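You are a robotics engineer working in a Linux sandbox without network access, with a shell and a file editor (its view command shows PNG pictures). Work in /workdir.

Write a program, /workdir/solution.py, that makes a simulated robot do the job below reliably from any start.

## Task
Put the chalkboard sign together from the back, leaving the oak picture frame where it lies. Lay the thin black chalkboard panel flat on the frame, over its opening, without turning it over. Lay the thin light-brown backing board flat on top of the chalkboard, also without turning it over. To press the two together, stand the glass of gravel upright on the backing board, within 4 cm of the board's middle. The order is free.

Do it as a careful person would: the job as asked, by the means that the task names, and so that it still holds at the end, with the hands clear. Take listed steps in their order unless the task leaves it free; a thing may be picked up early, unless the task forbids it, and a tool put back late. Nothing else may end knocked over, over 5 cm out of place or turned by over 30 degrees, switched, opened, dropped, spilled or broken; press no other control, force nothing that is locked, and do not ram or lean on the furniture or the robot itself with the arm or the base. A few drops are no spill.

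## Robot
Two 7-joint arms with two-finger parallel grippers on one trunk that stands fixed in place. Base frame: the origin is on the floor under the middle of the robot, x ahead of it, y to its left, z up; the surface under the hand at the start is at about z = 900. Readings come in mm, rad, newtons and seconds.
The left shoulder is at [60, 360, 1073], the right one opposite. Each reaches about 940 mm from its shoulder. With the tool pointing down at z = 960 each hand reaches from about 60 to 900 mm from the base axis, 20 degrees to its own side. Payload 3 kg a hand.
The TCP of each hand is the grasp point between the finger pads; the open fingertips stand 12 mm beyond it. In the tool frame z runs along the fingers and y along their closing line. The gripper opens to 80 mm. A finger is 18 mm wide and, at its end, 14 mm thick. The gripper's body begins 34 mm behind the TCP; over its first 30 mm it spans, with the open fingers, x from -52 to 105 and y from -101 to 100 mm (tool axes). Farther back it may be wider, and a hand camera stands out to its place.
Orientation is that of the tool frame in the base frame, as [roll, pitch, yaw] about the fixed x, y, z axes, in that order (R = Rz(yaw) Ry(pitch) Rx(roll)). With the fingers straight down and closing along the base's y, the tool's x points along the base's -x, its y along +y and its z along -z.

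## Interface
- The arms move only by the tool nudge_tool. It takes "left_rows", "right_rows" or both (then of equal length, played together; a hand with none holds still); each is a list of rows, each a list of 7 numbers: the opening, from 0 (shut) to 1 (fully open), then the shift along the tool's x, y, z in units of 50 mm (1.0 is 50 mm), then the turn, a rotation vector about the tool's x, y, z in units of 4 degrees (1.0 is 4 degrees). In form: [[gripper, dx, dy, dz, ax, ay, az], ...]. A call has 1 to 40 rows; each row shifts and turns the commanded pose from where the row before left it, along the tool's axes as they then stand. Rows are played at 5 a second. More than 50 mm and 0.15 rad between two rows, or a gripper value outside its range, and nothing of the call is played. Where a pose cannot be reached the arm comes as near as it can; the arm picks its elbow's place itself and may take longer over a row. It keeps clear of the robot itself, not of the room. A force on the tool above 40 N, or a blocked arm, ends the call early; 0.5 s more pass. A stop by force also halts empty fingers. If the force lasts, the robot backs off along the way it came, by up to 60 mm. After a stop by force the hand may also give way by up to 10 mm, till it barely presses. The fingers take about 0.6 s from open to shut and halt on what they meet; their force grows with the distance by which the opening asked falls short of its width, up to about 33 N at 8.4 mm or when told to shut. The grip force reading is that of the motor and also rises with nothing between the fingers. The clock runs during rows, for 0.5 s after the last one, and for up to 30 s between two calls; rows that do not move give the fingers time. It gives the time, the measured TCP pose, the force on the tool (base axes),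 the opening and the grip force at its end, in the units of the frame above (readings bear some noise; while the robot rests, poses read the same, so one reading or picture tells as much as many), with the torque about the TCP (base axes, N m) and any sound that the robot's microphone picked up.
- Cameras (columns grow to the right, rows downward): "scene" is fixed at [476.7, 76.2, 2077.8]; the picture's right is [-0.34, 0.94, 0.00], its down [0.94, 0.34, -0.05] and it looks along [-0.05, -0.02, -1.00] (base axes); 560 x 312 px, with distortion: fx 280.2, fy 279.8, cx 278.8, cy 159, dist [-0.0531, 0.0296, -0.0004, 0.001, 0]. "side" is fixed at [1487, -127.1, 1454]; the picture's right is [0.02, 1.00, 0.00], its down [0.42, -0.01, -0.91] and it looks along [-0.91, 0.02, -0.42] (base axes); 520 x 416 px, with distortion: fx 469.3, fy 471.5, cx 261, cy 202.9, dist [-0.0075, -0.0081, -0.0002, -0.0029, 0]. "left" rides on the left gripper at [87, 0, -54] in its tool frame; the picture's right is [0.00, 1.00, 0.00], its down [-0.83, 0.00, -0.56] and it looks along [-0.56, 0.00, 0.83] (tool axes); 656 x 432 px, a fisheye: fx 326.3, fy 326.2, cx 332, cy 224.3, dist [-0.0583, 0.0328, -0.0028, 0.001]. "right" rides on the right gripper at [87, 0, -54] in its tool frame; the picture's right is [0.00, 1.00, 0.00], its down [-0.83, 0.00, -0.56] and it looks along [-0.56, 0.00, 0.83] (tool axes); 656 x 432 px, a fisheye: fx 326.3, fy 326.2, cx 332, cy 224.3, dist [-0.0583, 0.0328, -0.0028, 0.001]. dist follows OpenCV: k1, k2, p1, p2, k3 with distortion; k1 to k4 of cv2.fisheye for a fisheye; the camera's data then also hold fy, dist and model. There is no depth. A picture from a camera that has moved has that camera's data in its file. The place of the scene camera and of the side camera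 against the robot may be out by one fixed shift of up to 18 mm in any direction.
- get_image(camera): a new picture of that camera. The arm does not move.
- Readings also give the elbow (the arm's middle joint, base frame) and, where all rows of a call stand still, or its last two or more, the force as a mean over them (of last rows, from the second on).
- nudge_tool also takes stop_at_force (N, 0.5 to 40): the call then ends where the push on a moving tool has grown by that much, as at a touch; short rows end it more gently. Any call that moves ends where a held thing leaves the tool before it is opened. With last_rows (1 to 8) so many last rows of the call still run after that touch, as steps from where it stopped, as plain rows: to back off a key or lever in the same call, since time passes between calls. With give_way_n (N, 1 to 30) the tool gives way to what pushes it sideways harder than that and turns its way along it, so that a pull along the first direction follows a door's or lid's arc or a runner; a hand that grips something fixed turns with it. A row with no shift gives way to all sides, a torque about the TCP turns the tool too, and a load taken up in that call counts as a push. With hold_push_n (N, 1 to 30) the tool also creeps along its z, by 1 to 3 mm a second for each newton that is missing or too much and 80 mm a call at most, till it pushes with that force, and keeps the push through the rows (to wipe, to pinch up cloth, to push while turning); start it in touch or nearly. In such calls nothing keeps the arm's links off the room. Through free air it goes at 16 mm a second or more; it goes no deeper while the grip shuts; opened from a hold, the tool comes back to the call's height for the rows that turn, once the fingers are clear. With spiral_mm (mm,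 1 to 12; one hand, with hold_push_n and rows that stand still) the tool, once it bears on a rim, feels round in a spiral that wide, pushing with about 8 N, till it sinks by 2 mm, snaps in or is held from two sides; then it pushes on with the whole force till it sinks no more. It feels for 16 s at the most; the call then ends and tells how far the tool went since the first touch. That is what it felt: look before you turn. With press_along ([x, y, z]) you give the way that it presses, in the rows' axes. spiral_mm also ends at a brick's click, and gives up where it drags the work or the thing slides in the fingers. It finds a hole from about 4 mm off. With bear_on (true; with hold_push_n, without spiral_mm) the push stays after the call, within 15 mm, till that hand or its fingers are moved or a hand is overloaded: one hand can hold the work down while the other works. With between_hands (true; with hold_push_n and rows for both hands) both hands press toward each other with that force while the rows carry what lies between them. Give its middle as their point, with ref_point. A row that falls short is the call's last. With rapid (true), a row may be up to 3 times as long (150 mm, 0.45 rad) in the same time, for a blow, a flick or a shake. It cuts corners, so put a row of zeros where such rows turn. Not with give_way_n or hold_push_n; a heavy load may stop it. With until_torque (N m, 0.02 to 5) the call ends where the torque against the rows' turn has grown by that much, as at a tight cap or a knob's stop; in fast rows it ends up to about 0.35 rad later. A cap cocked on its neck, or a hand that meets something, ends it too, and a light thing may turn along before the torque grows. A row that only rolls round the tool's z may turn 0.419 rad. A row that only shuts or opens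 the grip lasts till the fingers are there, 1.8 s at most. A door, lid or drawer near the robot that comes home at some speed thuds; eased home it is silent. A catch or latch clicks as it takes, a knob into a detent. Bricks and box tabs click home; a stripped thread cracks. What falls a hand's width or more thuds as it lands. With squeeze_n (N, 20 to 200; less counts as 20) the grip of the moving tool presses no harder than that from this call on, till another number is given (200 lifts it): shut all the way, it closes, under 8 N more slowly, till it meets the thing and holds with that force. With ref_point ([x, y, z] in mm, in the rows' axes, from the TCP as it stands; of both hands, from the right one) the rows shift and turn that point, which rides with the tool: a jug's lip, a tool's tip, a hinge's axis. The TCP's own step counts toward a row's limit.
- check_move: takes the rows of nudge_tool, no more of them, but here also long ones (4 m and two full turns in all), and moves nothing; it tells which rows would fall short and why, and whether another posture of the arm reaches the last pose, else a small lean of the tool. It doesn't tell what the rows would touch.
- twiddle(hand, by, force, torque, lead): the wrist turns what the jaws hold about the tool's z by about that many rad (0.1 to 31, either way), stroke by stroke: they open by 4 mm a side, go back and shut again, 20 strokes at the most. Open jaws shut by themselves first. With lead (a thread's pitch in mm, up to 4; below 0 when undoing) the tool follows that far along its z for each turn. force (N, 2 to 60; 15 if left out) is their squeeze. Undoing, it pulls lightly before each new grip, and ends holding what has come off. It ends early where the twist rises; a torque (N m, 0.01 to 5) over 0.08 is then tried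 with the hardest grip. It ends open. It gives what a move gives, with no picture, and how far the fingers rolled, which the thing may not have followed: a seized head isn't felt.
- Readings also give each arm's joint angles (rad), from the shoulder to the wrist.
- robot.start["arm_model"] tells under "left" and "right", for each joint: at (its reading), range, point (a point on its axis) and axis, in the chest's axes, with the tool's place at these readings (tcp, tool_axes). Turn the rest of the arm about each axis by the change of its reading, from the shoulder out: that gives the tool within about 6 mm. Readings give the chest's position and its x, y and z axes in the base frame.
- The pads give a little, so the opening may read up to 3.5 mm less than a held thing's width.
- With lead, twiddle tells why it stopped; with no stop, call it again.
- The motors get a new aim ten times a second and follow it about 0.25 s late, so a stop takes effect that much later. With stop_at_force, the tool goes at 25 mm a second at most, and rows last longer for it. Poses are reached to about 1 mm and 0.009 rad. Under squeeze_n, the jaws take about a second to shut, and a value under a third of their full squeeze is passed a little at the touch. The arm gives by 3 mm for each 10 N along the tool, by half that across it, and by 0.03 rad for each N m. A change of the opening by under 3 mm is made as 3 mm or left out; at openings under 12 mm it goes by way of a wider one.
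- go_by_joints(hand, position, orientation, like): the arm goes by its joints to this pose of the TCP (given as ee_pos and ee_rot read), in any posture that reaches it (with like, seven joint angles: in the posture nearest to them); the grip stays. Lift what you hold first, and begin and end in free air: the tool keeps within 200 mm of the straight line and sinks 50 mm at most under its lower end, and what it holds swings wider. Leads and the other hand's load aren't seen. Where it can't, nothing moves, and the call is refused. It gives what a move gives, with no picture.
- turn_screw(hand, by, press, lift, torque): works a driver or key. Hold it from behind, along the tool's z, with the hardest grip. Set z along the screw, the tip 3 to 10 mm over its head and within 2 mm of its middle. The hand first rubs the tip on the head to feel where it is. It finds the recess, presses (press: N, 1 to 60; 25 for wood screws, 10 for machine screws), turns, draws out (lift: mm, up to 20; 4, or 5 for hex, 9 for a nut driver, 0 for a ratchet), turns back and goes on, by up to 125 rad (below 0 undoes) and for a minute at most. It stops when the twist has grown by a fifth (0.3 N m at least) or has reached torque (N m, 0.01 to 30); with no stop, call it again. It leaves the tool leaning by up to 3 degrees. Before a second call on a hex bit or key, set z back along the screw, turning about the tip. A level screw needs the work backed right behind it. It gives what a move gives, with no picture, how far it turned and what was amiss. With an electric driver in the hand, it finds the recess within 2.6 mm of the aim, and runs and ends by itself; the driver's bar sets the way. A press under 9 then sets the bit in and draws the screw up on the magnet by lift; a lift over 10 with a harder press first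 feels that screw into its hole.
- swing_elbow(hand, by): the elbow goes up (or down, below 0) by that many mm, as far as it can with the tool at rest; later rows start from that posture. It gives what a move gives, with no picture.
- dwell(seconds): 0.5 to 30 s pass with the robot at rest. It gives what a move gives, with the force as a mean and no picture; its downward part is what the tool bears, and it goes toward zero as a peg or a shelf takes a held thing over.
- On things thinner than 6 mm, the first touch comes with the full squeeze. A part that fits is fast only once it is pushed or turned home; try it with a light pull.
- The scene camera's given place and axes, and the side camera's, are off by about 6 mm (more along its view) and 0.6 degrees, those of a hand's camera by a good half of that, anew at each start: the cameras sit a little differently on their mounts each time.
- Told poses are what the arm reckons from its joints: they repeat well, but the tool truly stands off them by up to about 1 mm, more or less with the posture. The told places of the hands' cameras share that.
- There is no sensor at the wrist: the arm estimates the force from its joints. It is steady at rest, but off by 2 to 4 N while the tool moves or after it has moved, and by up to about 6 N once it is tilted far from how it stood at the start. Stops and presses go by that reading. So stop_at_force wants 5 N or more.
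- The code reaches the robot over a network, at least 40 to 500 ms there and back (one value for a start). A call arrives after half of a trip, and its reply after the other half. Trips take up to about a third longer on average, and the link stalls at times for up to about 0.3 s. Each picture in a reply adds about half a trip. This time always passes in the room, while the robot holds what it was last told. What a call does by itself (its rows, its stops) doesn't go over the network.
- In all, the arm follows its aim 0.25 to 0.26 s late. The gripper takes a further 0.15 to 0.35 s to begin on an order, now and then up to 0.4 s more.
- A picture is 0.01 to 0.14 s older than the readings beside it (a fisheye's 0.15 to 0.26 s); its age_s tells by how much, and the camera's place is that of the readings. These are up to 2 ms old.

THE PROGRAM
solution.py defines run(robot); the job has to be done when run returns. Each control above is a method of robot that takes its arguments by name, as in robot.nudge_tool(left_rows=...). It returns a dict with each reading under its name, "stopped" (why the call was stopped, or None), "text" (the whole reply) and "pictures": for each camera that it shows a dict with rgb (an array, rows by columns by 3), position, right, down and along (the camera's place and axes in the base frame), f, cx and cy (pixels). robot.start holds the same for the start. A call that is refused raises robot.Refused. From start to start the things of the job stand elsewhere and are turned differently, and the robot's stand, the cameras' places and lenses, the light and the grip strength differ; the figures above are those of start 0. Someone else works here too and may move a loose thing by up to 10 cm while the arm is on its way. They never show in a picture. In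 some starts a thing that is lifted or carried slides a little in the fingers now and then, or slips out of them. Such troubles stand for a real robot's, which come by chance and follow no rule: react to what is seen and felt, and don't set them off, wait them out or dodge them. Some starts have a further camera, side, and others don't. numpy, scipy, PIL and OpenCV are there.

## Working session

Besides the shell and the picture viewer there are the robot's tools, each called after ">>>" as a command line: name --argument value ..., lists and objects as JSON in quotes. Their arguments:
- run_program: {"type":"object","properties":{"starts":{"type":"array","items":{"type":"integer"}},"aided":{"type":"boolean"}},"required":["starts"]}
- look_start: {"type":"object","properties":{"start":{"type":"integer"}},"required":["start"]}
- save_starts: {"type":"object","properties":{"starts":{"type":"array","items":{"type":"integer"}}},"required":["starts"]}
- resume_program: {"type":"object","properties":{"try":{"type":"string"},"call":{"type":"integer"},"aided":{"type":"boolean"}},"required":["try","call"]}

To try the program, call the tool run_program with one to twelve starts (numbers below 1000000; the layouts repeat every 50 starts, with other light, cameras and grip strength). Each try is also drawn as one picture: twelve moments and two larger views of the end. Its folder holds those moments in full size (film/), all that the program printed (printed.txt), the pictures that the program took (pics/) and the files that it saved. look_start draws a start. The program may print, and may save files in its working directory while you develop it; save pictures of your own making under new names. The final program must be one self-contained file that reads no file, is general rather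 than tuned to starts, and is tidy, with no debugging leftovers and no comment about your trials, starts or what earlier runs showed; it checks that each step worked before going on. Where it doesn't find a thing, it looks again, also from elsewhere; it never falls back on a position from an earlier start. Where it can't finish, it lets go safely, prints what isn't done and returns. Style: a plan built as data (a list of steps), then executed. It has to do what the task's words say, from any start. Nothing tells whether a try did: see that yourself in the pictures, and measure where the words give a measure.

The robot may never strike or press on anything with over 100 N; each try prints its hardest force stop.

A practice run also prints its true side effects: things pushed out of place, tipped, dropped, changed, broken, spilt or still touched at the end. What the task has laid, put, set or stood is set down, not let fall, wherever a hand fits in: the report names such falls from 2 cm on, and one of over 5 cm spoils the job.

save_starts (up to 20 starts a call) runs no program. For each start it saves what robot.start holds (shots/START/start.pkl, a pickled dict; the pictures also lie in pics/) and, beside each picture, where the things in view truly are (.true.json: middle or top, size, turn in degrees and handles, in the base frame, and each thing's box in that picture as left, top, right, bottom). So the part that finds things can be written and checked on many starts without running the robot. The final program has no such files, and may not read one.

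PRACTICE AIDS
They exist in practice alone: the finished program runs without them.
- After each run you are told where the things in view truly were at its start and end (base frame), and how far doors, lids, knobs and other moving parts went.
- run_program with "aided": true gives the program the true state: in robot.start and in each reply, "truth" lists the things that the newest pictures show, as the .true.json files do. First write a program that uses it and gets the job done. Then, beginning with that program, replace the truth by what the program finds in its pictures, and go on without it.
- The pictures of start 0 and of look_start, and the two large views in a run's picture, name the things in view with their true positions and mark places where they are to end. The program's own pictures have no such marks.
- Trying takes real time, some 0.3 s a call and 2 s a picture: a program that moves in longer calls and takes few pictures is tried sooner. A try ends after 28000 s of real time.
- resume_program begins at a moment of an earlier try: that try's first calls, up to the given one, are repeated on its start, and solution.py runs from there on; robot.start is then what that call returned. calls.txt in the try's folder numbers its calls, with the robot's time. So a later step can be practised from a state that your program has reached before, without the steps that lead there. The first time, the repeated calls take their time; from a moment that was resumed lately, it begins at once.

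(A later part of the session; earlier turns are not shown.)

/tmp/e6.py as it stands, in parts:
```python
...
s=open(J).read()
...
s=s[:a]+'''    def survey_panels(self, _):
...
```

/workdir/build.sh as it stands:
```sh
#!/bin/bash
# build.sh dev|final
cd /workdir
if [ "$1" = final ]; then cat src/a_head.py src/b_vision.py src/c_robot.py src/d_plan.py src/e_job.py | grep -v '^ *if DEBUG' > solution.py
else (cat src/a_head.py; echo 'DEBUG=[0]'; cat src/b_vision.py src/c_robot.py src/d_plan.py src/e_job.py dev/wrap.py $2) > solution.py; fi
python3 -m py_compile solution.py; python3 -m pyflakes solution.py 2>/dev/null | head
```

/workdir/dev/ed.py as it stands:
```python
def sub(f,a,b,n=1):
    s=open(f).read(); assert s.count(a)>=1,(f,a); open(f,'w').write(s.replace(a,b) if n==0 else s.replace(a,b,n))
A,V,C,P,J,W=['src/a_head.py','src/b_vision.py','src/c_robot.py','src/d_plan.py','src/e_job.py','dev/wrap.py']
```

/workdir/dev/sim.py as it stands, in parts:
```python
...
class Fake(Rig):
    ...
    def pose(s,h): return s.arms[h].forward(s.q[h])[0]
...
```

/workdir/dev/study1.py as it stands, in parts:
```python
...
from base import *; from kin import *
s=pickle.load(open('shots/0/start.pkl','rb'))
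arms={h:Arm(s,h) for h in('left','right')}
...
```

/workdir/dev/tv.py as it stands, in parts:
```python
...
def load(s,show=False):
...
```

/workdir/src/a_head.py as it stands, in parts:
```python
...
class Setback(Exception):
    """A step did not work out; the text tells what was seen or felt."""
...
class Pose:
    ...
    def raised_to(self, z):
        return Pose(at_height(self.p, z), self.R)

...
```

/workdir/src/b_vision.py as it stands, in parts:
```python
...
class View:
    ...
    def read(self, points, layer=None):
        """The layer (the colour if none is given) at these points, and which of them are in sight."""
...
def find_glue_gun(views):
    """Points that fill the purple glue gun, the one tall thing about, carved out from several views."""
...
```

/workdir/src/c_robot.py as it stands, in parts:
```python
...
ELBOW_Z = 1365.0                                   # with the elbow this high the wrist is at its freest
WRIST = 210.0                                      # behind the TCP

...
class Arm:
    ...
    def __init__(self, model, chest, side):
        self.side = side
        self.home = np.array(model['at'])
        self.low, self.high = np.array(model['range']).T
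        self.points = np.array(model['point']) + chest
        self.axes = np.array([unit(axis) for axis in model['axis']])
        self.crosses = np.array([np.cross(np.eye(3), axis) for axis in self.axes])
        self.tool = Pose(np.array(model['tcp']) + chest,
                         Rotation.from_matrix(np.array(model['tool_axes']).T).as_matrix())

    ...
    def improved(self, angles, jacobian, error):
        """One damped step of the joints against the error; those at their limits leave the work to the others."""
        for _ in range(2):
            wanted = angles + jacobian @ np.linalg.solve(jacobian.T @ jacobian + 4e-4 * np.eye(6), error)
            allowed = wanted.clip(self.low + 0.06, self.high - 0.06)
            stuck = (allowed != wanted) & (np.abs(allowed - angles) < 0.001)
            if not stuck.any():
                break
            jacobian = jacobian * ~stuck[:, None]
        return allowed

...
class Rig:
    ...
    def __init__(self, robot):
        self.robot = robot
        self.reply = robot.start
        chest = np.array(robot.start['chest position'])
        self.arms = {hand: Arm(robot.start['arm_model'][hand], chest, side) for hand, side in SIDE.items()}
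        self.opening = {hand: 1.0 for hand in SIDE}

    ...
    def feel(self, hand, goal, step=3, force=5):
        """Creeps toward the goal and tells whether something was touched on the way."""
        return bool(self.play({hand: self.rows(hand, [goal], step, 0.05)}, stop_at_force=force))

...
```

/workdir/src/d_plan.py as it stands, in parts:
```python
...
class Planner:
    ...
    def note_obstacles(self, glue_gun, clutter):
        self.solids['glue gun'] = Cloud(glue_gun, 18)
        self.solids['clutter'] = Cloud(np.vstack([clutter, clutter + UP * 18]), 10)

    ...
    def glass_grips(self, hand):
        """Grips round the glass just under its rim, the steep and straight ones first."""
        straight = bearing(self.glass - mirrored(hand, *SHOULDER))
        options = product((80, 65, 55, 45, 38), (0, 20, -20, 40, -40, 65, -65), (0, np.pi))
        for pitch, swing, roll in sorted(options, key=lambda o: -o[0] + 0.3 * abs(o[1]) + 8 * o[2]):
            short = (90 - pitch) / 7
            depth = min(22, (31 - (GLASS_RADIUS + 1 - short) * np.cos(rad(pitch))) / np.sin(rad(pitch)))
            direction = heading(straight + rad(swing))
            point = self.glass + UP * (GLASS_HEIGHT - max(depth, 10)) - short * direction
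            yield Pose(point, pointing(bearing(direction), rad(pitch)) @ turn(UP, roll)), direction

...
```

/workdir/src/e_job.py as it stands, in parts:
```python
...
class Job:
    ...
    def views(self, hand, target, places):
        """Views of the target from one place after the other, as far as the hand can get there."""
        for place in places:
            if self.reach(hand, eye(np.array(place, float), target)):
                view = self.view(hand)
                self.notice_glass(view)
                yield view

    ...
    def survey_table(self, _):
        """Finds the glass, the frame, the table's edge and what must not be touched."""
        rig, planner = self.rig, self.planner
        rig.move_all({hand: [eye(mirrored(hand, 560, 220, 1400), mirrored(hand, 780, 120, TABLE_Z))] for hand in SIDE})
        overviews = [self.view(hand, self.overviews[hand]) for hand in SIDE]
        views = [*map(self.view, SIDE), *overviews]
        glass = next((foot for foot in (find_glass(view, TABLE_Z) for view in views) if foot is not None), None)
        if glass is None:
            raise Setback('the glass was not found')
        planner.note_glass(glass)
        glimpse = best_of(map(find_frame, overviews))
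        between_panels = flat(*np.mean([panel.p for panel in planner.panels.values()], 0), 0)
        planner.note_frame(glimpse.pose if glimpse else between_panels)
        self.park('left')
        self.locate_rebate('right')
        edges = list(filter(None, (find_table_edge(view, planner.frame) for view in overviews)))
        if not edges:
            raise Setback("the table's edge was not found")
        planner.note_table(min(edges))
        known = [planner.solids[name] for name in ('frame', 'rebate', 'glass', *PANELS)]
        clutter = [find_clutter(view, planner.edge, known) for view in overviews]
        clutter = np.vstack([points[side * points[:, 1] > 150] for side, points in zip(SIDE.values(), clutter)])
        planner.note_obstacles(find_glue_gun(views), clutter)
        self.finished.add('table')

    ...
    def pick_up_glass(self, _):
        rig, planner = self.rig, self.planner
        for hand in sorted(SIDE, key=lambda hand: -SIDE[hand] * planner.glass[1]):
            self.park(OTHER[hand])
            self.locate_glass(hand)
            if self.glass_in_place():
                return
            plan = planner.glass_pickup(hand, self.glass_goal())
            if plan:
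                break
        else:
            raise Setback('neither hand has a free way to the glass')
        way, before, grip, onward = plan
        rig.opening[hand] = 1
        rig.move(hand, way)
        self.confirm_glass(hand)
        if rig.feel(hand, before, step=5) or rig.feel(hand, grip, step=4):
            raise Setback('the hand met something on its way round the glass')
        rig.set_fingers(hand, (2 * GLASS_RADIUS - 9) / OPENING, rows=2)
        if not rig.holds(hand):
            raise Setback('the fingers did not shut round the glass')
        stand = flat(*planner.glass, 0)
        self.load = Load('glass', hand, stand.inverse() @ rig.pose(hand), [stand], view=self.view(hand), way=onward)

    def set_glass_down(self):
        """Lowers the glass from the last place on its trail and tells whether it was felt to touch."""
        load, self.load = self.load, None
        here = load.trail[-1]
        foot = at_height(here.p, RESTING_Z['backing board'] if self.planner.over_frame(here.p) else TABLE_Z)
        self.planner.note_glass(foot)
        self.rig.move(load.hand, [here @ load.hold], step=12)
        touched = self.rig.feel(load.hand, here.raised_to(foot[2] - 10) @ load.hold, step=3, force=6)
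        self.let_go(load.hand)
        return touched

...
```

>>> run_program --starts '[171,116,126,163,108,120,65,152]' --aided true

```text
start 171: the program ran to its end; ended at 369 s after 200 calls; force stops 0; side effects: none; picture: runs/030_start171/film.png
truly, at the start (base frame, mm): chalkboard panel middle [353.0, 486.0, 901.0], turned 179.0 degrees; oak picture frame middle [425.0, 75.0, 921.0], turned 88.0 degrees; backing board middle [370.0, -350.0, 901.0], turned -180.0 degrees; glass of gravel middle [908.0, 22.0, 950.0], turned -5.0 degrees; cordless glue gun middle [693.0, 343.0, 1025.0], turned -14.0 degrees; glue gun trigger middle [671.0, 348.0, 1038.0], slid to -0.0 (shut 0.0, open 14.0); cotton rag middle [567.0, -422.0, 907.0], its own corners [[523.0, -335.0, 907.0], [532.0, -538.0, 909.0], [644.0, -510.0, 901.0], [593.0, -308.0, 901.0]], 44% lying open; battery pack middle [646.0, 354.0, 923.0], turned -14.0 degrees; lettering sheet middle [755.0, -412.0, 900.0], its own corners [[619.0, -299.0, 900.0], [612.0, -515.0, 900.0], [891.0, -524.0, 900.0], [898.0, -309.0, 900.0]], 100% lying open; staple gun lever middle [882.0, -296.0, 911.0], turned to -0.0 degrees (shut 0.0, open 25.0); chalk marker middle [589.0, -620.0, 908.0], turned 2.0 degrees; staple gun middle [954.0, -288.0, 911.0], turned -90.0 degrees
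truly, at the end (base frame, mm): chalkboard panel middle [425.0, 75.0, 938.0], turned 87.0 degrees; oak picture frame middle [425.0, 75.0, 921.0], turned 88.0 degrees; backing board middle [425.0, 74.0, 940.0], turned -92.0 degrees; glass of gravel middle [425.0, 73.0, 991.0], turned -4.0 degrees; cordless glue gun middle [693.0, 343.0, 1025.0], turned -14.0 degrees; glue gun trigger middle [671.0, 348.0, 1038.0], slid to -0.0 (shut 0.0, open 14.0); battery pack middle [646.0, 354.0, 923.0], turned -14.0 degrees; cotton rag middle [567.0, -422.0, 907.0], its own corners [[523.0, -335.0, 907.0], [532.0, -538.0, 909.0], [644.0, -510.0, 901.0], [593.0, -308.0, 901.0]], 44% lying open
truly, parts that move: glue gun trigger slides from 0 (shut) to 14 (open) mm: -0 at the start, -0 to -0 on the way, -0 at the end; staple gun lever turns from 0 (shut) to 25 (open) degrees: -0 at the start, -0 to -0 on the way, -0 at the end; glue gun switch slides from 0 (shut) to 11 (open) mm: 11 at the start, 11 to 11 on the way, 11 at the end
The sign is put together and the glass stands on it.

start 116: the program ran to its end; ended at 349 s after 198 calls; force stops 0; side effects: none; picture: runs/030_start116/film.png
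truly, at the start (base frame, mm): chalkboard panel middle [505.0, 422.0, 901.0], turned -179.0 degrees; oak picture frame middle [534.0, -22.0, 921.0], turned -73.0 degrees; backing board middle [470.0, -400.0, 901.0], turned -180.0 degrees; glass of gravel middle [877.0, 7.0, 950.0], turned -96.0 degrees; glue gun switch middle [754.0, 329.0, 1088.0], slid to 11.0 (shut 0.0, open 11.0); cordless glue gun middle [793.0, 293.0, 1025.0], turned -14.0 degrees; glue gun trigger middle [771.0, 298.0, 1038.0], slid to -0.0 (shut 0.0, open 14.0); battery pack middle [746.0, 304.0, 923.0], turned -14.0 degrees; cotton rag middle [667.0, -472.0, 907.0], its own corners [[623.0, -385.0, 907.0], [632.0, -588.0, 909.0], [744.0, -560.0, 901.0], [693.0, -358.0, 901.0]], 44% lying open
truly, at the end (base frame, mm): chalkboard panel middle [535.0, -22.0, 938.0], turned 107.0 degrees; oak picture frame middle [534.0, -22.0, 921.0], turned -73.0 degrees; backing board middle [535.0, -23.0, 940.0], turned -73.0 degrees; glass of gravel middle [536.0, -23.0, 991.0], turned -96.0 degrees; glue gun switch middle [754.0, 329.0, 1088.0], slid to 11.0 (shut 0.0, open 11.0); cordless glue gun middle [793.0, 293.0, 1025.0], turned -14.0 degrees; glue gun trigger middle [771.0, 298.0, 1038.0], slid to -0.0 (shut 0.0, open 14.0)
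truly, parts that move: glue gun switch slides from 0 (shut) to 11 (open) mm: 11 at the start, 11 to 11 on the way, 11 at the end; glue gun trigger slides from 0 (shut) to 14 (open) mm: -0 at the start, -0 to -0 on the way, -0 at the end; staple gun lever turns from 0 (shut) to 25 (open) degrees: -0 at the start, -0 to -0 on the way, -0 at the end
The sign is put together and the glass stands on it.

start 126: the program ran to its end; ended at 440 s after 243 calls; force stops 0; side effects: none; picture: runs/030_start126/film.png
truly, at the start (base frame, mm): chalkboard panel middle [400.0, 446.0, 901.0], turned -7.0 degrees; oak picture frame middle [582.0, 28.0, 921.0], turned -85.0 degrees; backing board middle [370.0, -350.0, 901.0], turned 180.0 degrees; glass of gravel middle [902.0, -33.0, 950.0], turned 52.0 degrees; glue gun trigger middle [671.0, 348.0, 1038.0], slid to -0.0 (shut 0.0, open 14.0); cotton rag middle [567.0, -422.0, 907.0], its own corners [[523.0, -335.0, 907.0], [532.0, -538.0, 909.0], [644.0, -510.0, 901.0], [593.0, -308.0, 901.0]], 44% lying open; cordless glue gun middle [693.0, 342.0, 1025.0], turned -14.0 degrees; lettering sheet middle [755.0, -412.0, 900.0], its own corners [[619.0, -300.0, 900.0], [612.0, -515.0, 900.0], [891.0, -525.0, 900.0], [898.0, -309.0, 900.0]], 100% lying open; battery pack middle [646.0, 354.0, 923.0], turned -14.0 degrees; staple gun lever middle [882.0, -296.0, 911.0], turned to -0.0 degrees (shut 0.0, open 25.0); chalk marker middle [589.0, -620.0, 908.0], turned 2.0 degrees
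truly, at the end (base frame, mm): chalkboard panel middle [583.0, 27.0, 938.0], turned -85.0 degrees; oak picture frame middle [582.0, 28.0, 921.0], turned -85.0 degrees; backing board middle [582.0, 27.0, 940.0], turned -85.0 degrees; glass of gravel middle [586.0, 27.0, 991.0], turned 52.0 degrees; cordless glue gun middle [693.0, 342.0, 1025.0], turned -14.0 degrees; glue gun trigger middle [671.0, 348.0, 1038.0], slid to -0.0 (shut 0.0, open 14.0); battery pack middle [646.0, 354.0, 923.0], turned -14.0 degrees; cotton rag middle [567.0, -422.0, 907.0], its own corners [[523.0, -335.0, 907.0], [532.0, -538.0, 909.0], [644.0, -510.0, 901.0], [593.0, -308.0, 901.0]], 44% lying open
truly, parts that move: glue gun trigger slides from 0 (shut) to 14 (open) mm: -0 at the start, -0 to -0 on the way, -0 at the end; staple gun lever turns from 0 (shut) to 25 (open) degrees: -0 at the start, -0 to -0 on the way, -0 at the end; glue gun switch slides from 0 (shut) to 11 (open) mm: 11 at the start, 11 to 11 on the way, 11 at the end
Could not slide the chalkboard to the table's edge: the right hand has no free way to its lookout
Could not lay the chalkboard on the frame: the right hand has no free way to press on the panel
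Could not seat the chalkboard in the rebate: the right hand has no free way to press on the panel
Could not seat the chalkboard in the rebate: the right hand has no free way to press on the panel
The sign is put together and the glass stands on it.

start 163: the program ran to its end; ended at 411 s after 218 calls; force stops 0; side effects: none; picture: runs/030_start163/film.png
truly, at the start (base frame, mm): chalkboard panel middle [420.0, 410.0, 901.0], turned 0.0 degrees; oak picture frame middle [466.0, 0.0, 921.0], turned 2.0 degrees; backing board middle [420.0, -400.0, 901.0], turned 180.0 degrees; glass of gravel middle [929.0, -68.0, 950.0], turned -89.0 degrees; cordless glue gun middle [743.0, 292.0, 1025.0], turned -14.0 degrees; glue gun trigger middle [721.0, 298.0, 1038.0], slid to -0.0 (shut 0.0, open 14.0); cotton rag middle [617.0, -472.0, 907.0], its own corners [[573.0, -385.0, 907.0], [582.0, -588.0, 909.0], [694.0, -560.0, 901.0], [643.0, -358.0, 901.0]], 44% lying open; battery pack middle [696.0, 304.0, 923.0], turned -14.0 degrees; lettering sheet middle [805.0, -462.0, 900.0], its own corners [[669.0, -350.0, 900.0], [662.0, -565.0, 900.0], [941.0, -575.0, 900.0], [948.0, -359.0, 900.0]], 100% lying open; staple gun lever middle [932.0, -346.0, 911.0], turned to -0.0 degrees (shut 0.0, open 25.0)
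truly, at the end (base frame, mm): chalkboard panel middle [466.0, 0.0, 938.0], turned 2.0 degrees; oak picture frame middle [466.0, 0.0, 921.0], turned 2.0 degrees; backing board middle [465.0, -1.0, 940.0], turned -179.0 degrees; glass of gravel middle [468.0, -1.0, 991.0], turned -88.0 degrees; cordless glue gun middle [743.0, 292.0, 1025.0], turned -14.0 degrees; glue gun trigger middle [721.0, 298.0, 1038.0], slid to -0.0 (shut 0.0, open 14.0); battery pack middle [696.0, 304.0, 923.0], turned -14.0 degrees
truly, parts that move: glue gun trigger slides from 0 (shut) to 14 (open) mm: -0 at the start, -0 to -0 on the way, -0 at the end; staple gun lever turns from 0 (shut) to 25 (open) degrees: -0 at the start, -0 to -0 on the way, -0 at the end; glue gun switch slides from 0 (shut) to 11 (open) mm: 11 at the start, 11 to 11 on the way, 11 at the end
Could not pick up the glass: the hand met something on its way round the glass
The sign is put together and the glass stands on it.

start 108: the program ran to its end; ended at 400 s after 206 calls; force stops 0; side effects: none; picture: runs/030_start108/film.png
truly, at the start (base frame, mm): chalkboard panel middle [434.0, 365.0, 901.0], turned 93.0 degrees; oak picture frame middle [444.0, -8.0, 921.0], turned -3.0 degrees; backing board middle [420.0, -400.0, 901.0], turned -180.0 degrees; glass of gravel middle [736.0, 134.0, 950.0], turned -104.0 degrees; glue gun switch middle [704.0, 329.0, 1088.0], slid to 11.0 (shut 0.0, open 11.0); cordless glue gun middle [743.0, 293.0, 1025.0], turned -14.0 degrees; glue gun trigger middle [721.0, 298.0, 1038.0], slid to -0.0 (shut 0.0, open 14.0); battery pack middle [696.0, 304.0, 923.0], turned -14.0 degrees; cotton rag middle [617.0, -472.0, 907.0], its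 own corners [[573.0, -385.0, 907.0], [582.0, -588.0, 909.0], [694.0, -560.0, 901.0], [643.0, -358.0, 901.0]], 44% lying open
truly, at the end (base frame, mm): chalkboard panel middle [445.0, -7.0, 938.0], turned -3.0 degrees; oak picture frame middle [444.0, -8.0, 921.0], turned -3.0 degrees; backing board middle [445.0, -7.0, 940.0], turned 177.0 degrees; glass of gravel middle [446.0, -7.0, 991.0], turned -103.0 degrees; glue gun switch middle [704.0, 329.0, 1088.0], slid to 11.0 (shut 0.0, open 11.0); cordless glue gun middle [743.0, 293.0, 1025.0], turned -14.0 degrees; glue gun trigger middle [721.0, 298.0, 1038.0], slid to -0.0 (shut 0.0, open 14.0); battery pack middle [696.0, 304.0, 923.0], turned -14.0 degrees
truly, parts that move: glue gun switch slides from 0 (shut) to 11 (open) mm: 11 at the start, 11 to 11 on the way, 11 at the end; glue gun trigger slides from 0 (shut) to 14 (open) mm: -0 at the start, -0 to -0 on the way, -0 at the end
The sign is put together and the glass stands on it.

start 120: the program ran to its end; ended at 395 s after 198 calls; force stops 0; side effects: none; picture: runs/030_start120/film.png
truly, at the start (base frame, mm): chalkboard panel middle [459.0, 370.0, 901.0], turned 172.0 degrees; oak picture frame middle [626.0, 5.0, 921.0], turned 90.0 degrees; backing board middle [420.0, -400.0, 901.0], turned -180.0 degrees; glass of gravel middle [924.0, -164.0, 950.0], turned 23.0 degrees; cotton rag middle [617.0, -472.0, 907.0], its own corners [[573.0, -385.0, 907.0], [582.0, -588.0, 909.0], [694.0, -560.0, 901.0], [643.0, -358.0, 901.0]], 44% lying open; cordless glue gun middle [743.0, 293.0, 1025.0], turned -14.0 degrees; glue gun trigger middle [721.0, 298.0, 1038.0], slid to -0.0 (shut 0.0, open 14.0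); battery pack middle [696.0, 304.0, 923.0], turned -14.0 degrees; lettering sheet middle [805.0, -462.0, 900.0], its own corners [[669.0, -349.0, 900.0], [662.0, -565.0, 900.0], [941.0, -574.0, 900.0], [948.0, -359.0, 900.0]], 100% lying open; chalk marker middle [639.0, -670.0, 908.0], turned 2.0 degrees; masking tape middle [550.0, -695.0, 912.0], turned -70.0 degrees
truly, at the end (base frame, mm): chalkboard panel middle [626.0, 4.0, 938.0], turned 90.0 degrees; oak picture frame middle [626.0, 5.0, 921.0], turned 90.0 degrees; backing board middle [625.0, 4.0, 940.0], turned -90.0 degrees; glass of gravel middle [630.0, 6.0, 991.0], turned 22.0 degrees; cordless glue gun middle [743.0, 293.0, 1025.0], turned -14.0 degrees; glue gun trigger middle [721.0, 298.0, 1038.0], slid to -0.0 (shut 0.0, open 14.0); battery pack middle [696.0, 304.0, 923.0], turned -14.0 degrees
truly, parts that move: glue gun trigger slides from 0 (shut) to 14 (open) mm: -0 at the start, -0 to -0 on the way, -0 at the end; glue gun switch slides from 0 (shut) to 11 (open) mm: 11 at the start, 11 to 11 on the way, 11 at the end; staple gun lever turns from 0 (shut) to 25 (open) degrees: -0 at the start, -0 to -0 on the way, -0 at the end
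The sign is put together and the glass stands on it.

start 65: the program ran to its end; ended at 408 s after 213 calls; force stops 0; side effects: none; picture: runs/030_start65/film.png
truly, at the start (base frame, mm): chalkboard panel middle [408.0, 535.0, 901.0], turned 2.0 degrees; oak picture frame middle [578.0, 55.0, 921.0], turned 86.0 degrees; backing board middle [420.0, -350.0, 901.0], turned 180.0 degrees; glass of gravel middle [889.0, 110.0, 950.0], turned -171.0 degrees; cordless glue gun middle [743.0, 342.0, 1025.0], turned -14.0 degrees; glue gun trigger middle [721.0, 348.0, 1038.0], slid to -0.0 (shut 0.0, open 14.0); battery pack middle [696.0, 354.0, 923.0], turned -14.0 degrees; cotton rag middle [617.0, -422.0, 907.0], its own corners [[573.0, -335.0, 907.0], [582.0, -538.0, 909.0], [694.0, -510.0, 901.0], [643.0, -308.0, 901.0]], 44% lying open; lettering sheet middle [805.0, -412.0, 900.0], its own corners [[669.0, -300.0, 900.0], [662.0, -515.0, 900.0], [941.0, -525.0, 900.0], [948.0, -309.0, 900.0]], 100% lying open; staple gun lever middle [932.0, -296.0, 911.0], turned to -0.0 degrees (shut 0.0, open 25.0)
truly, at the end (base frame, mm): chalkboard panel middle [578.0, 55.0, 938.0], turned -93.0 degrees; oak picture frame middle [578.0, 55.0, 921.0], turned 86.0 degrees; backing board middle [579.0, 54.0, 940.0], turned -94.0 degrees; glass of gravel middle [578.0, 56.0, 991.0], turned -171.0 degrees; cordless glue gun middle [743.0, 342.0, 1025.0], turned -14.0 degrees; glue gun trigger middle [721.0, 348.0, 1038.0], slid to -0.0 (shut 0.0, open 14.0)
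truly, parts that move: glue gun trigger slides from 0 (shut) to 14 (open) mm: -0 at the start, -0 to -0 on the way, -0 at the end; staple gun lever turns from 0 (shut) to 25 (open) degrees: -0 at the start, -0 to -0 on the way, -0 at the end; glue gun switch slides from 0 (shut) to 11 (open) mm: 11 at the start, 11 to 11 on the way, 11 at the end
The sign is put together and the glass stands on it.

start 152: the program ran to its end; ended at 394 s after 223 calls; force stops 0; side effects: none; picture: runs/030_start152/film.png
truly, at the start (base frame, mm): chalkboard panel middle [470.0, 460.0, 901.0], turned 0.0 degrees; oak picture frame middle [530.0, 50.0, 921.0], turned 0.0 degrees; backing board middle [470.0, -350.0, 901.0], turned 180.0 degrees; glass of gravel middle [880.0, 205.0, 950.0], turned -108.0 degrees; cordless glue gun middle [793.0, 342.0, 1025.0], turned -14.0 degrees; glue gun trigger middle [771.0, 348.0, 1038.0], slid to -0.0 (shut 0.0, open 14.0); battery pack middle [746.0, 354.0, 923.0], turned -14.0 degrees; cotton rag middle [667.0, -422.0, 907.0], its own corners [[623.0, -335.0, 907.0], [632.0, -538.0, 909.0], [744.0, -510.0, 901.0], [693.0, -308.0, 901.0]], 44% lying open; lettering sheet middle [855.0, -412.0, 900.0], its own corners [[719.0, -300.0, 900.0], [712.0, -515.0, 900.0], [991.0, -525.0, 900.0], [998.0, -309.0, 900.0]], 100% lying open
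truly, at the end (base frame, mm): chalkboard panel middle [529.0, 51.0, 938.0], turned 0.0 degrees; oak picture frame middle [530.0, 50.0, 921.0], turned 0.0 degrees; backing board middle [529.0, 50.0, 940.0], turned 180.0 degrees; glass of gravel middle [529.0, 51.0, 991.0], turned -108.0 degrees; cordless glue gun middle [793.0, 342.0, 1025.0], turned -14.0 degrees; glue gun trigger middle [771.0, 348.0, 1038.0], slid to -0.0 (shut 0.0, open 14.0)
truly, parts that move: glue gun trigger slides from 0 (shut) to 14 (open) mm: -0 at the start, -0 to -0 on the way, -0 at the end; glue gun switch slides from 0 (shut) to 11 (open) mm: 11 at the start, 11 to 11 on the way, 11 at the end
The sign is put together and the glass stands on it.
```

```bash
cd /workdir; sed -n '5,62p' runs/030_start126/log.txt | cut -c1-200; sed -n '/pick up the glass/,$p' runs/030_start163/log.txt | cut -c1-200
```

```text
 26   36  CHANGED frame [580.7  25.5 921. ]
 29   40  frame right [582.1  25.8] -85.4 8949 err [ 0.1 -2.2] -0.4 | z 921.0 tilt 0
 29   40  edge 250.0 glass [903.5 -34.5 900. ] err [ 1.5 -1.5] -52.0 | z 950.0 tilt 0 frame err [ 0.1 -2.2] -0.4 | z 921.0 tilt 0
 29   40 slide the chalkboard to the table's edge
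 32   43  panel [400.2 445. ] -6.7 err [ 0.2 -1. ] 0.3 | z 901.0 tilt 0
 32   43 SETBACK the right hand has no free way to its lookout [-0.  -0.1 -0.   1.6 -0.1  2.1 -0.1] [0.4 0.8 0.3 0.4 0.1 2.2 0.6] {'reach': 45}
 33   45  BY JOINTS right [0.4 0.8 0.3 0.4 0.1 2.2 0.6]
 34   47 slide the chalkboard to the table's edge
 37   50  panel [400.5 445.3] -6.7 err [ 0.5 -0.7] 0.3 | z 901.0 tilt 0
 38   54  drag to [300. 576.] -6.7
 40   65  touch 15.2 w 80.0 
 42   66  confirm 5.3 5099 err [ 0.5 -0.7] 0.3 | z 901.0 tilt 0
 43   72  rubbed at 917.1 65
 47   77  panel [303.1 573. ] -6.5 err [ 0.1 -1. ] -0.5 | z 901.0 tilt 0
 47   77  turn to [306. 608.] -18.5 by 10 -15
 50   90  confirm 6.2 9299 err [ 0.1 -1. ] -0.5 | z 901.0 tilt 0
 53   97  pinched 10 -15 12.0 2.3 28.2
 56  102 pick up the chalkboard
 59  117  confirm 8.1 9689 err [0. 0.] -0.5 | z 901.0 tilt 0
 62  124  pinched 25 10 12 2.3 27.9
 67  130  hold (np.float64(5.2), (0, 87), 'err [ 0.9 -6.1] -0.1 | z 1060.0 tilt 0') || expected err [-0.6 -1.2] -0.1 |
 68  132 lay the chalkboard on the frame
 71  135  frame right [582.   25.8] -85.4 8859 err [ 0.  -2.2] -0.4 | z 921.0 tilt 0
 78  151  hold (np.float64(2.2), (0, 115), 'err [-0.6 -1.8] -0.4 | z 1003.0 tilt 21') || expected err [-0.7 -0.1] -0.5 |
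 84  166 SETBACK the right hand has no free way to press on the panel [ 0.2 -0.1  0.   2.5  1.1  0.7 -0.5] [0.4 0.8 0.2 0.4 0.2 2.2 0.6] {'reach': 158, 'glue': 19, 'load': 18, 'left': 1}
 86  169  BY JOINTS right [0.4 0.8 0.2 0.4 0.2 2.2 0.6]
 88  174 slide the chalkboard to the table's edge
 91  177  panel [584.4  25.4] -85.5 err [ 1.4 -1.6] -0.5 | z 938.0 tilt 0
 91  177 pick up the chalkboard
 91  177 lay the chalkboard on the frame
 91  177 seat the chalkboard in the rebate
 95  185  panel [583.4  23.9] -85.5 err [ 0.4 -3.1] -0.5 | z 938.0 tilt 0
 95  185 SETBACK the right hand has no free way to press on the panel [0.1 0.1 0.  1.1 0.1 2.3 0.1] [0.4 0.8 0.2 0.4 0.1 2.2 0.6] {'reach': 150}
 95  185  BY JOINTS right [0.4 0.8 0.2 0.4 0.1 2.2 0.6]
 96  188 slide the chalkboard to the table's edge
 99  192  panel [583.7  25.4] -85.5 err [ 0.7 -1.6] -0.5 | z 938.0 tilt 0
 99  192 pick up the chalkboard
 99  192 lay the chalkboard on the frame
 99  192 seat the chalkboard in the rebate
103  198  panel [583.4  23.8] -85.4 err [ 0.4 -3.2] -0.4 | z 938.0 tilt 0
103  198 SETBACK the right hand has no free way to press on the panel [0.1 0.2 0.  1.1 0.1 2.3 0.1] [0.4 0.8 0.2 0.4 0.1 2.1 0.6] {'reach': 150}
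103  198  BY JOINTS right [0.4 0.8 0.2 0.4 0.1 2.1 0.6]
104  202 slide the chalkboard to the table's edge
107  205  panel [584.   25.4] -85.5 err [ 1.  -1.6] -0.5 | z 938.0 tilt 0
107  205 pick up the chalkboard
107  205 lay the chalkboard on the frame
107  205 seat the chalkboard in the rebate
111  211  panel [583.3  24.1] -85.4 err [ 0.3 -2.9] -0.4 | z 938.0 tilt 0
113  218  touch 15.1 w 80.0 ('seat', array([ 1.2, -1.7]), -0.06)
114  221  rubbed at 953.9 65
118  226  panel [583.   24.4] -85.4 err [ 0.  -2.6] -0.4 | z 938.0 tilt 0
118  226  BY JOINTS right [0.4 0.8 0.3 0.5 0.1 2.1 0.6]
119  229  seated ('seat', array([ 1. , -1.4]), 0.01) err [-1.  -1.2] -0.4 | z 938.0 tilt 0
119  229 slide the backing board to the table's edge
122  231  panel [ 369.4 -352.3] 0.0 err [-0.6 -2.3] 0.0 | z 901.0 tilt 0
123  235  drag to [ 300. -480.] 0.0
125  242  touch 14.8 w 80.0 
127  243  confirm 0.8 6991 err [-0.6 -2.3] 0.0 | z 901.0 tilt 0
157  308 pick up the glass
160  312  glass right [927.5 -67.5 900. ] 0.67 0.14 err [-1.5  0.5] 89.0 | z 950.0 tilt 0
163  316  rim (array([0., 0.]), 0.55)
164  321 SETBACK the hand met something on its way round the glass [-0.2  0.2  0.3  1.1  0.1  2.3  0.2] [ 0.3  0.9  0.   1.2 -0.   0.3  0. ] {'reach': 50}
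167  328 pick up the glass
170  331  glass right [927.5 -67.5 900. ] 0.72 0.16 err [-1.5  0.5] 89.0 | z 950.0 tilt 0
173  336  rim (array([-0.5,  0. ]), 0.48)
179  350 bring the glass to the frame
180  352  force [0.6, 2.2, -4.5] 73.2 45
182  353  stayed (0.94, array([0., 0.])) [929.0, -68.0, 967.0]
183  358  force [3.0, 0.2, -4.5] 73.2 45
185  360  stayed (0.82, array([-0.5,  0. ])) [695.0, -34.0, 968.0]
192  371  glass right [692. -32. 900.] 0.54 0.14 err [-2.  1.] 89.0 | z 950.0 tilt 0
195  375  rim (array([ 0.5, -0.5]), 0.57)
202  388  force [-1.1, 0.1, -3.7] 73.6 80
204  389  stayed (0.99, array([0., 0.])) [693.0, -32.0, 968.0]
205  391  force [-1.3, -1.2, -4.2] 73.6 80
207  392  stayed (0.99, array([0., 0.])) [693.0, -32.0, 968.0]
207  392 stand the glass on the backing board
214  405 check the sign
217  408  glass right [466.    0.5 941. ] 0.52 0.11 err [-2.   1.5] 88.0 | z 991.0 tilt 0
218  411 cpu 24
```

```bash
cd /workdir; python3 - <<'EOF'
exec(open('dev/ed.py').read())
import pickle; st=pickle.load(open('shots/0/start.pkl','rb')); print(st['arm_model']['right']['range'])
sub(C,'''        self.low, self.high = np.array(model['range']).T
''','''        self.low, self.high = (np.array(model['range']) + (0.06, -0.06)).T
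        self.low[3] = LEAST_BEND
''')
sub(C,"wanted.clip(self.low + 0.06, self.high - 0.06)","wanted.clip(self.low, self.high)")
sub(C,'''WRIST = 210.0 ''','''LEAST_BEND = 0.72                                  # of the elbow; with less the arm is all but stretched out
WRIST = 210.0 ''')
sub(J,"rig.feel(hand, before, step=5) or rig.feel(hand, grip, step=4)","rig.feel(hand, before, step=5, force=8) or rig.feel(hand, grip, step=4, force=8)")
sub(J,'''        touched = self.rig.feel(load.hand, here.raised_to(foot[2] - 10) @ load.hold, step=3, force=6)
''','''        goal = here.raised_to(foot[2] - 10) @ load.hold
        for _ in range(2):
            touched = self.rig.feel(load.hand, goal, step=3, force=6)
            if self.rig.pose(load.hand).p[2] < goal.p[2] + 14:
                break
''')
EOF
./build.sh dev; (for k in 0 1; do python3 dev/sim.py $(seq $((k*15)) $((k*15+14))) > /tmp/g$k.txt 2>&1 & done; wait); cat /tmp/g[01].txt | sed 's/drag \[[^]]*\] [-0-9]*/d/g; s/turn [-0-9]* \[[^]]*\]/t/g' | cut -c1-190
```

```text
[[-2.86234, 2.86234], [-1.72788, 1.72788], [-2.86234, 2.86234], [0.10472, 3.03687], [-2.86234, 2.86234], [-0.57596, 3.12414], [-3.64774, 2.07694]]
0 d t pick s0/0/D20 in11z1060 || d t pick s0/0/D20 in44z1060 || left pitch 80 swing 0 flip 0 1 9 0
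1 d t pick s0/0/D20 in38z1060 || d t pick s0/0/D20 in44z1060 || right pitch 55 swing -0 flip 0 1 8 0
2 d t pick s0/0/D20 in44z1060 || d t t pick s0/0/D20 in48z1060 || left pitch 55 swing 65 flip 0 1 8 5
3 d t pick s0/0/D20 in44z1060 || d t pick s0/0/D20 in44z1060 || left pitch 65 swing -0 flip 0 1 8 0
4 d t t pick s0/0/D20 in44z1150 || d t pick s0/0/D20 in44z1060 || left pitch 80 swing 0 flip 0 1 7 0
5 d t pick s0/0/D20 in44z1150 || d t t pick s0/0/D20 in44z1060 || right pitch 80 swing -0 flip 0 1 6 0
6 d pick s-25/-10/D19 in36z1150 || d t pick s0/0/D20 in44z1060 || right pitch 80 swing 0 flip 0 1 7 0
7 d t pick s0/0/D20 in44z1060 || d t pick s0/0/D20 in44z1060 || right pitch 65 swing -0 flip 0 1 8 0
8 d t pick s0/0/D20 in51z1150 || d t pick s0/0/D20 in44z1060 || left pitch 80 swing 0 flip 0 2 9 0
9 d t pick s0/0/D20 in44z1060 || d t pick s0/0/D20 in44z1060 || right pitch 65 swing -0 flip 0 1 8 0
10 d t pick s0/0/D20 in44z1060 || d t pick s0/0/D20 in44z1060 || left pitch 65 swing 0 flip 0 1 7 0
11 d t pick s0/0/D20 in38z1060 || d t pick s0/0/D20 in44z1060 || right pitch 45 swing 0 flip 0 1 8 0
12 d t pick s0/0/D20 in44z1060 || d t pick s0/0/D20 in44z1060 || right pitch 80 swing 0 flip 0 1 8 0
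13 d t pick s0/0/D20 in44z1060 || d t pick s0/0/D20 in44z1060 || right pitch 45 swing 0 flip 0 1 4 0
14 d t d pick s0/0/D20 in49z1060 || d t pick s0/0/D20 in44z1060 || right pitch 65 swing 0 flip 0 1 10 0
15 d t pick s25/10/D12 in47z1150 || d t pick s-40/-15/D16 in51z1060 || left pitch 65 swing -0 flip 0 1 19 0
16 d t pick s0/0/D20 in61z1060 || d t pick s-25/-10/D19 in65z1060 || left pitch 55 swing 0 flip 0 1 4 0
17 d t pick s0/0/D20 in38z1060 || d t pick s0/0/D20 in44z1060 || right pitch 65 swing -0 flip 0 1 8 0
18 d t t pick s0/0/D20 in44z1150 || d t pick s0/0/D12 in45z1060 || left pitch 80 swing -0 flip 0 1 15 0
19 d t t pick s0/0/D20 in45z1060 || d t pick s0/0/D20 in44z1060 || right pitch 80 swing -0 flip 0 1 10 0
20 d t t pick s40/15/D12 in49z1060 || d t pick s-25/-10/D19 in63z1060 || right pitch 55 swing 0 flip 0 1 28 0
21 d pick s-25/-10/D19 in33z1150 || d t pick s-40/-15/D16 in36z1060 || left pitch 45 swing -0 flip 0 1 8 0
22 d t pick s0/0/D20 in44z1060 || d t pick s0/0/D20 in44z1060 || left pitch 80 swing -0 flip 0 1 7 0
23 d t pick s-40/-15/D16 in45z1150 || d t pick s0/0/D20 in50z1060 || right pitch 80 swing -0 flip 0 1 8 0
24 d t pick s0/0/D20 in46z1060 || d t pick s0/0/D20 in38z1060 || right pitch 65 swing -0 flip 0 1 8 0
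25 d t pick s0/0/D20 in38z1060 || d t pick s0/0/D20 in44z1060 || left pitch 65 swing 0 flip 0 1 8 0
26 d t pick s25/10/D12 in53z1150 || d t pick s-40/-15/D16 in36z1060 || right pitch 55 swing 0 flip 0 1 19 0
27 d t pick s0/0/D20 in44z1150 || d t t d pick s-25/-10/D19 in38z1060 || left pitch 65 swing 0 flip 0 1 12 0
28 d t pick s0/0/D20 in44z1060 || d t pick s0/0/D20 in44z1060 || right pitch 80 swing -0 flip 0 1 8 0
29 d t pick s60/15/D12 in38z1060 || d t pick s0/0/D20 in44z1060 || right pitch 65 swing 0 flip 0 1 21 0
```

```bash
cd /workdir; python3 - <<'EOF'
exec(open('dev/ed.py').read())
sub(P,"(80, 65, 55, 45, 38)","(80, 65, 55, 45, 37, 28)")
import pickle,glob
o=[]
for r in sorted(glob.glob('runs/02[1-9]*/views.pkl')+glob.glob('runs/03*/views.pkl')):
    D=pickle.load(open(r,'rb')); s=[d for d in D if d[0]=='solids']
    if s: o.append((len(s[-1][1]),int(s[-1][1][:,2].max())))
print(sorted(o))
EOF
```

```text
[(574, 1116), (652, 1116), (715, 1116), (729, 1116), (770, 1116), (771, 1116), (773, 1116), (774, 1116), (797, 1116), (815, 1116), (816, 1116), (861, 1116), (863, 1116), (875, 1116), (919, 1116), (921, 1116), (938, 1116), (943, 1116), (969, 1116), (980, 1116), (991, 1116), (1008, 1116), (1032, 1116), (1041, 1116), (1061, 1116), (1068, 1116), (1074, 1116), (1208, 1116), (1209, 1116), (1212, 1116), (1217, 1116), (1348, 1116)]
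```

```bash
cd /workdir; python3 - <<'EOF'
exec(open('dev/ed.py').read())
sub(J,'''        planner.note_obstacles(find_glue_gun(views), clutter)
''','''        glue_gun = find_glue_gun(views)
        if len(glue_gun) < 200 and self.setbacks < 3:
            raise Setback('the glue gun was not found')
        planner.note_obstacles(glue_gun, clutter)
''')
EOF
./build.sh dev
```

```text
(no output)
```

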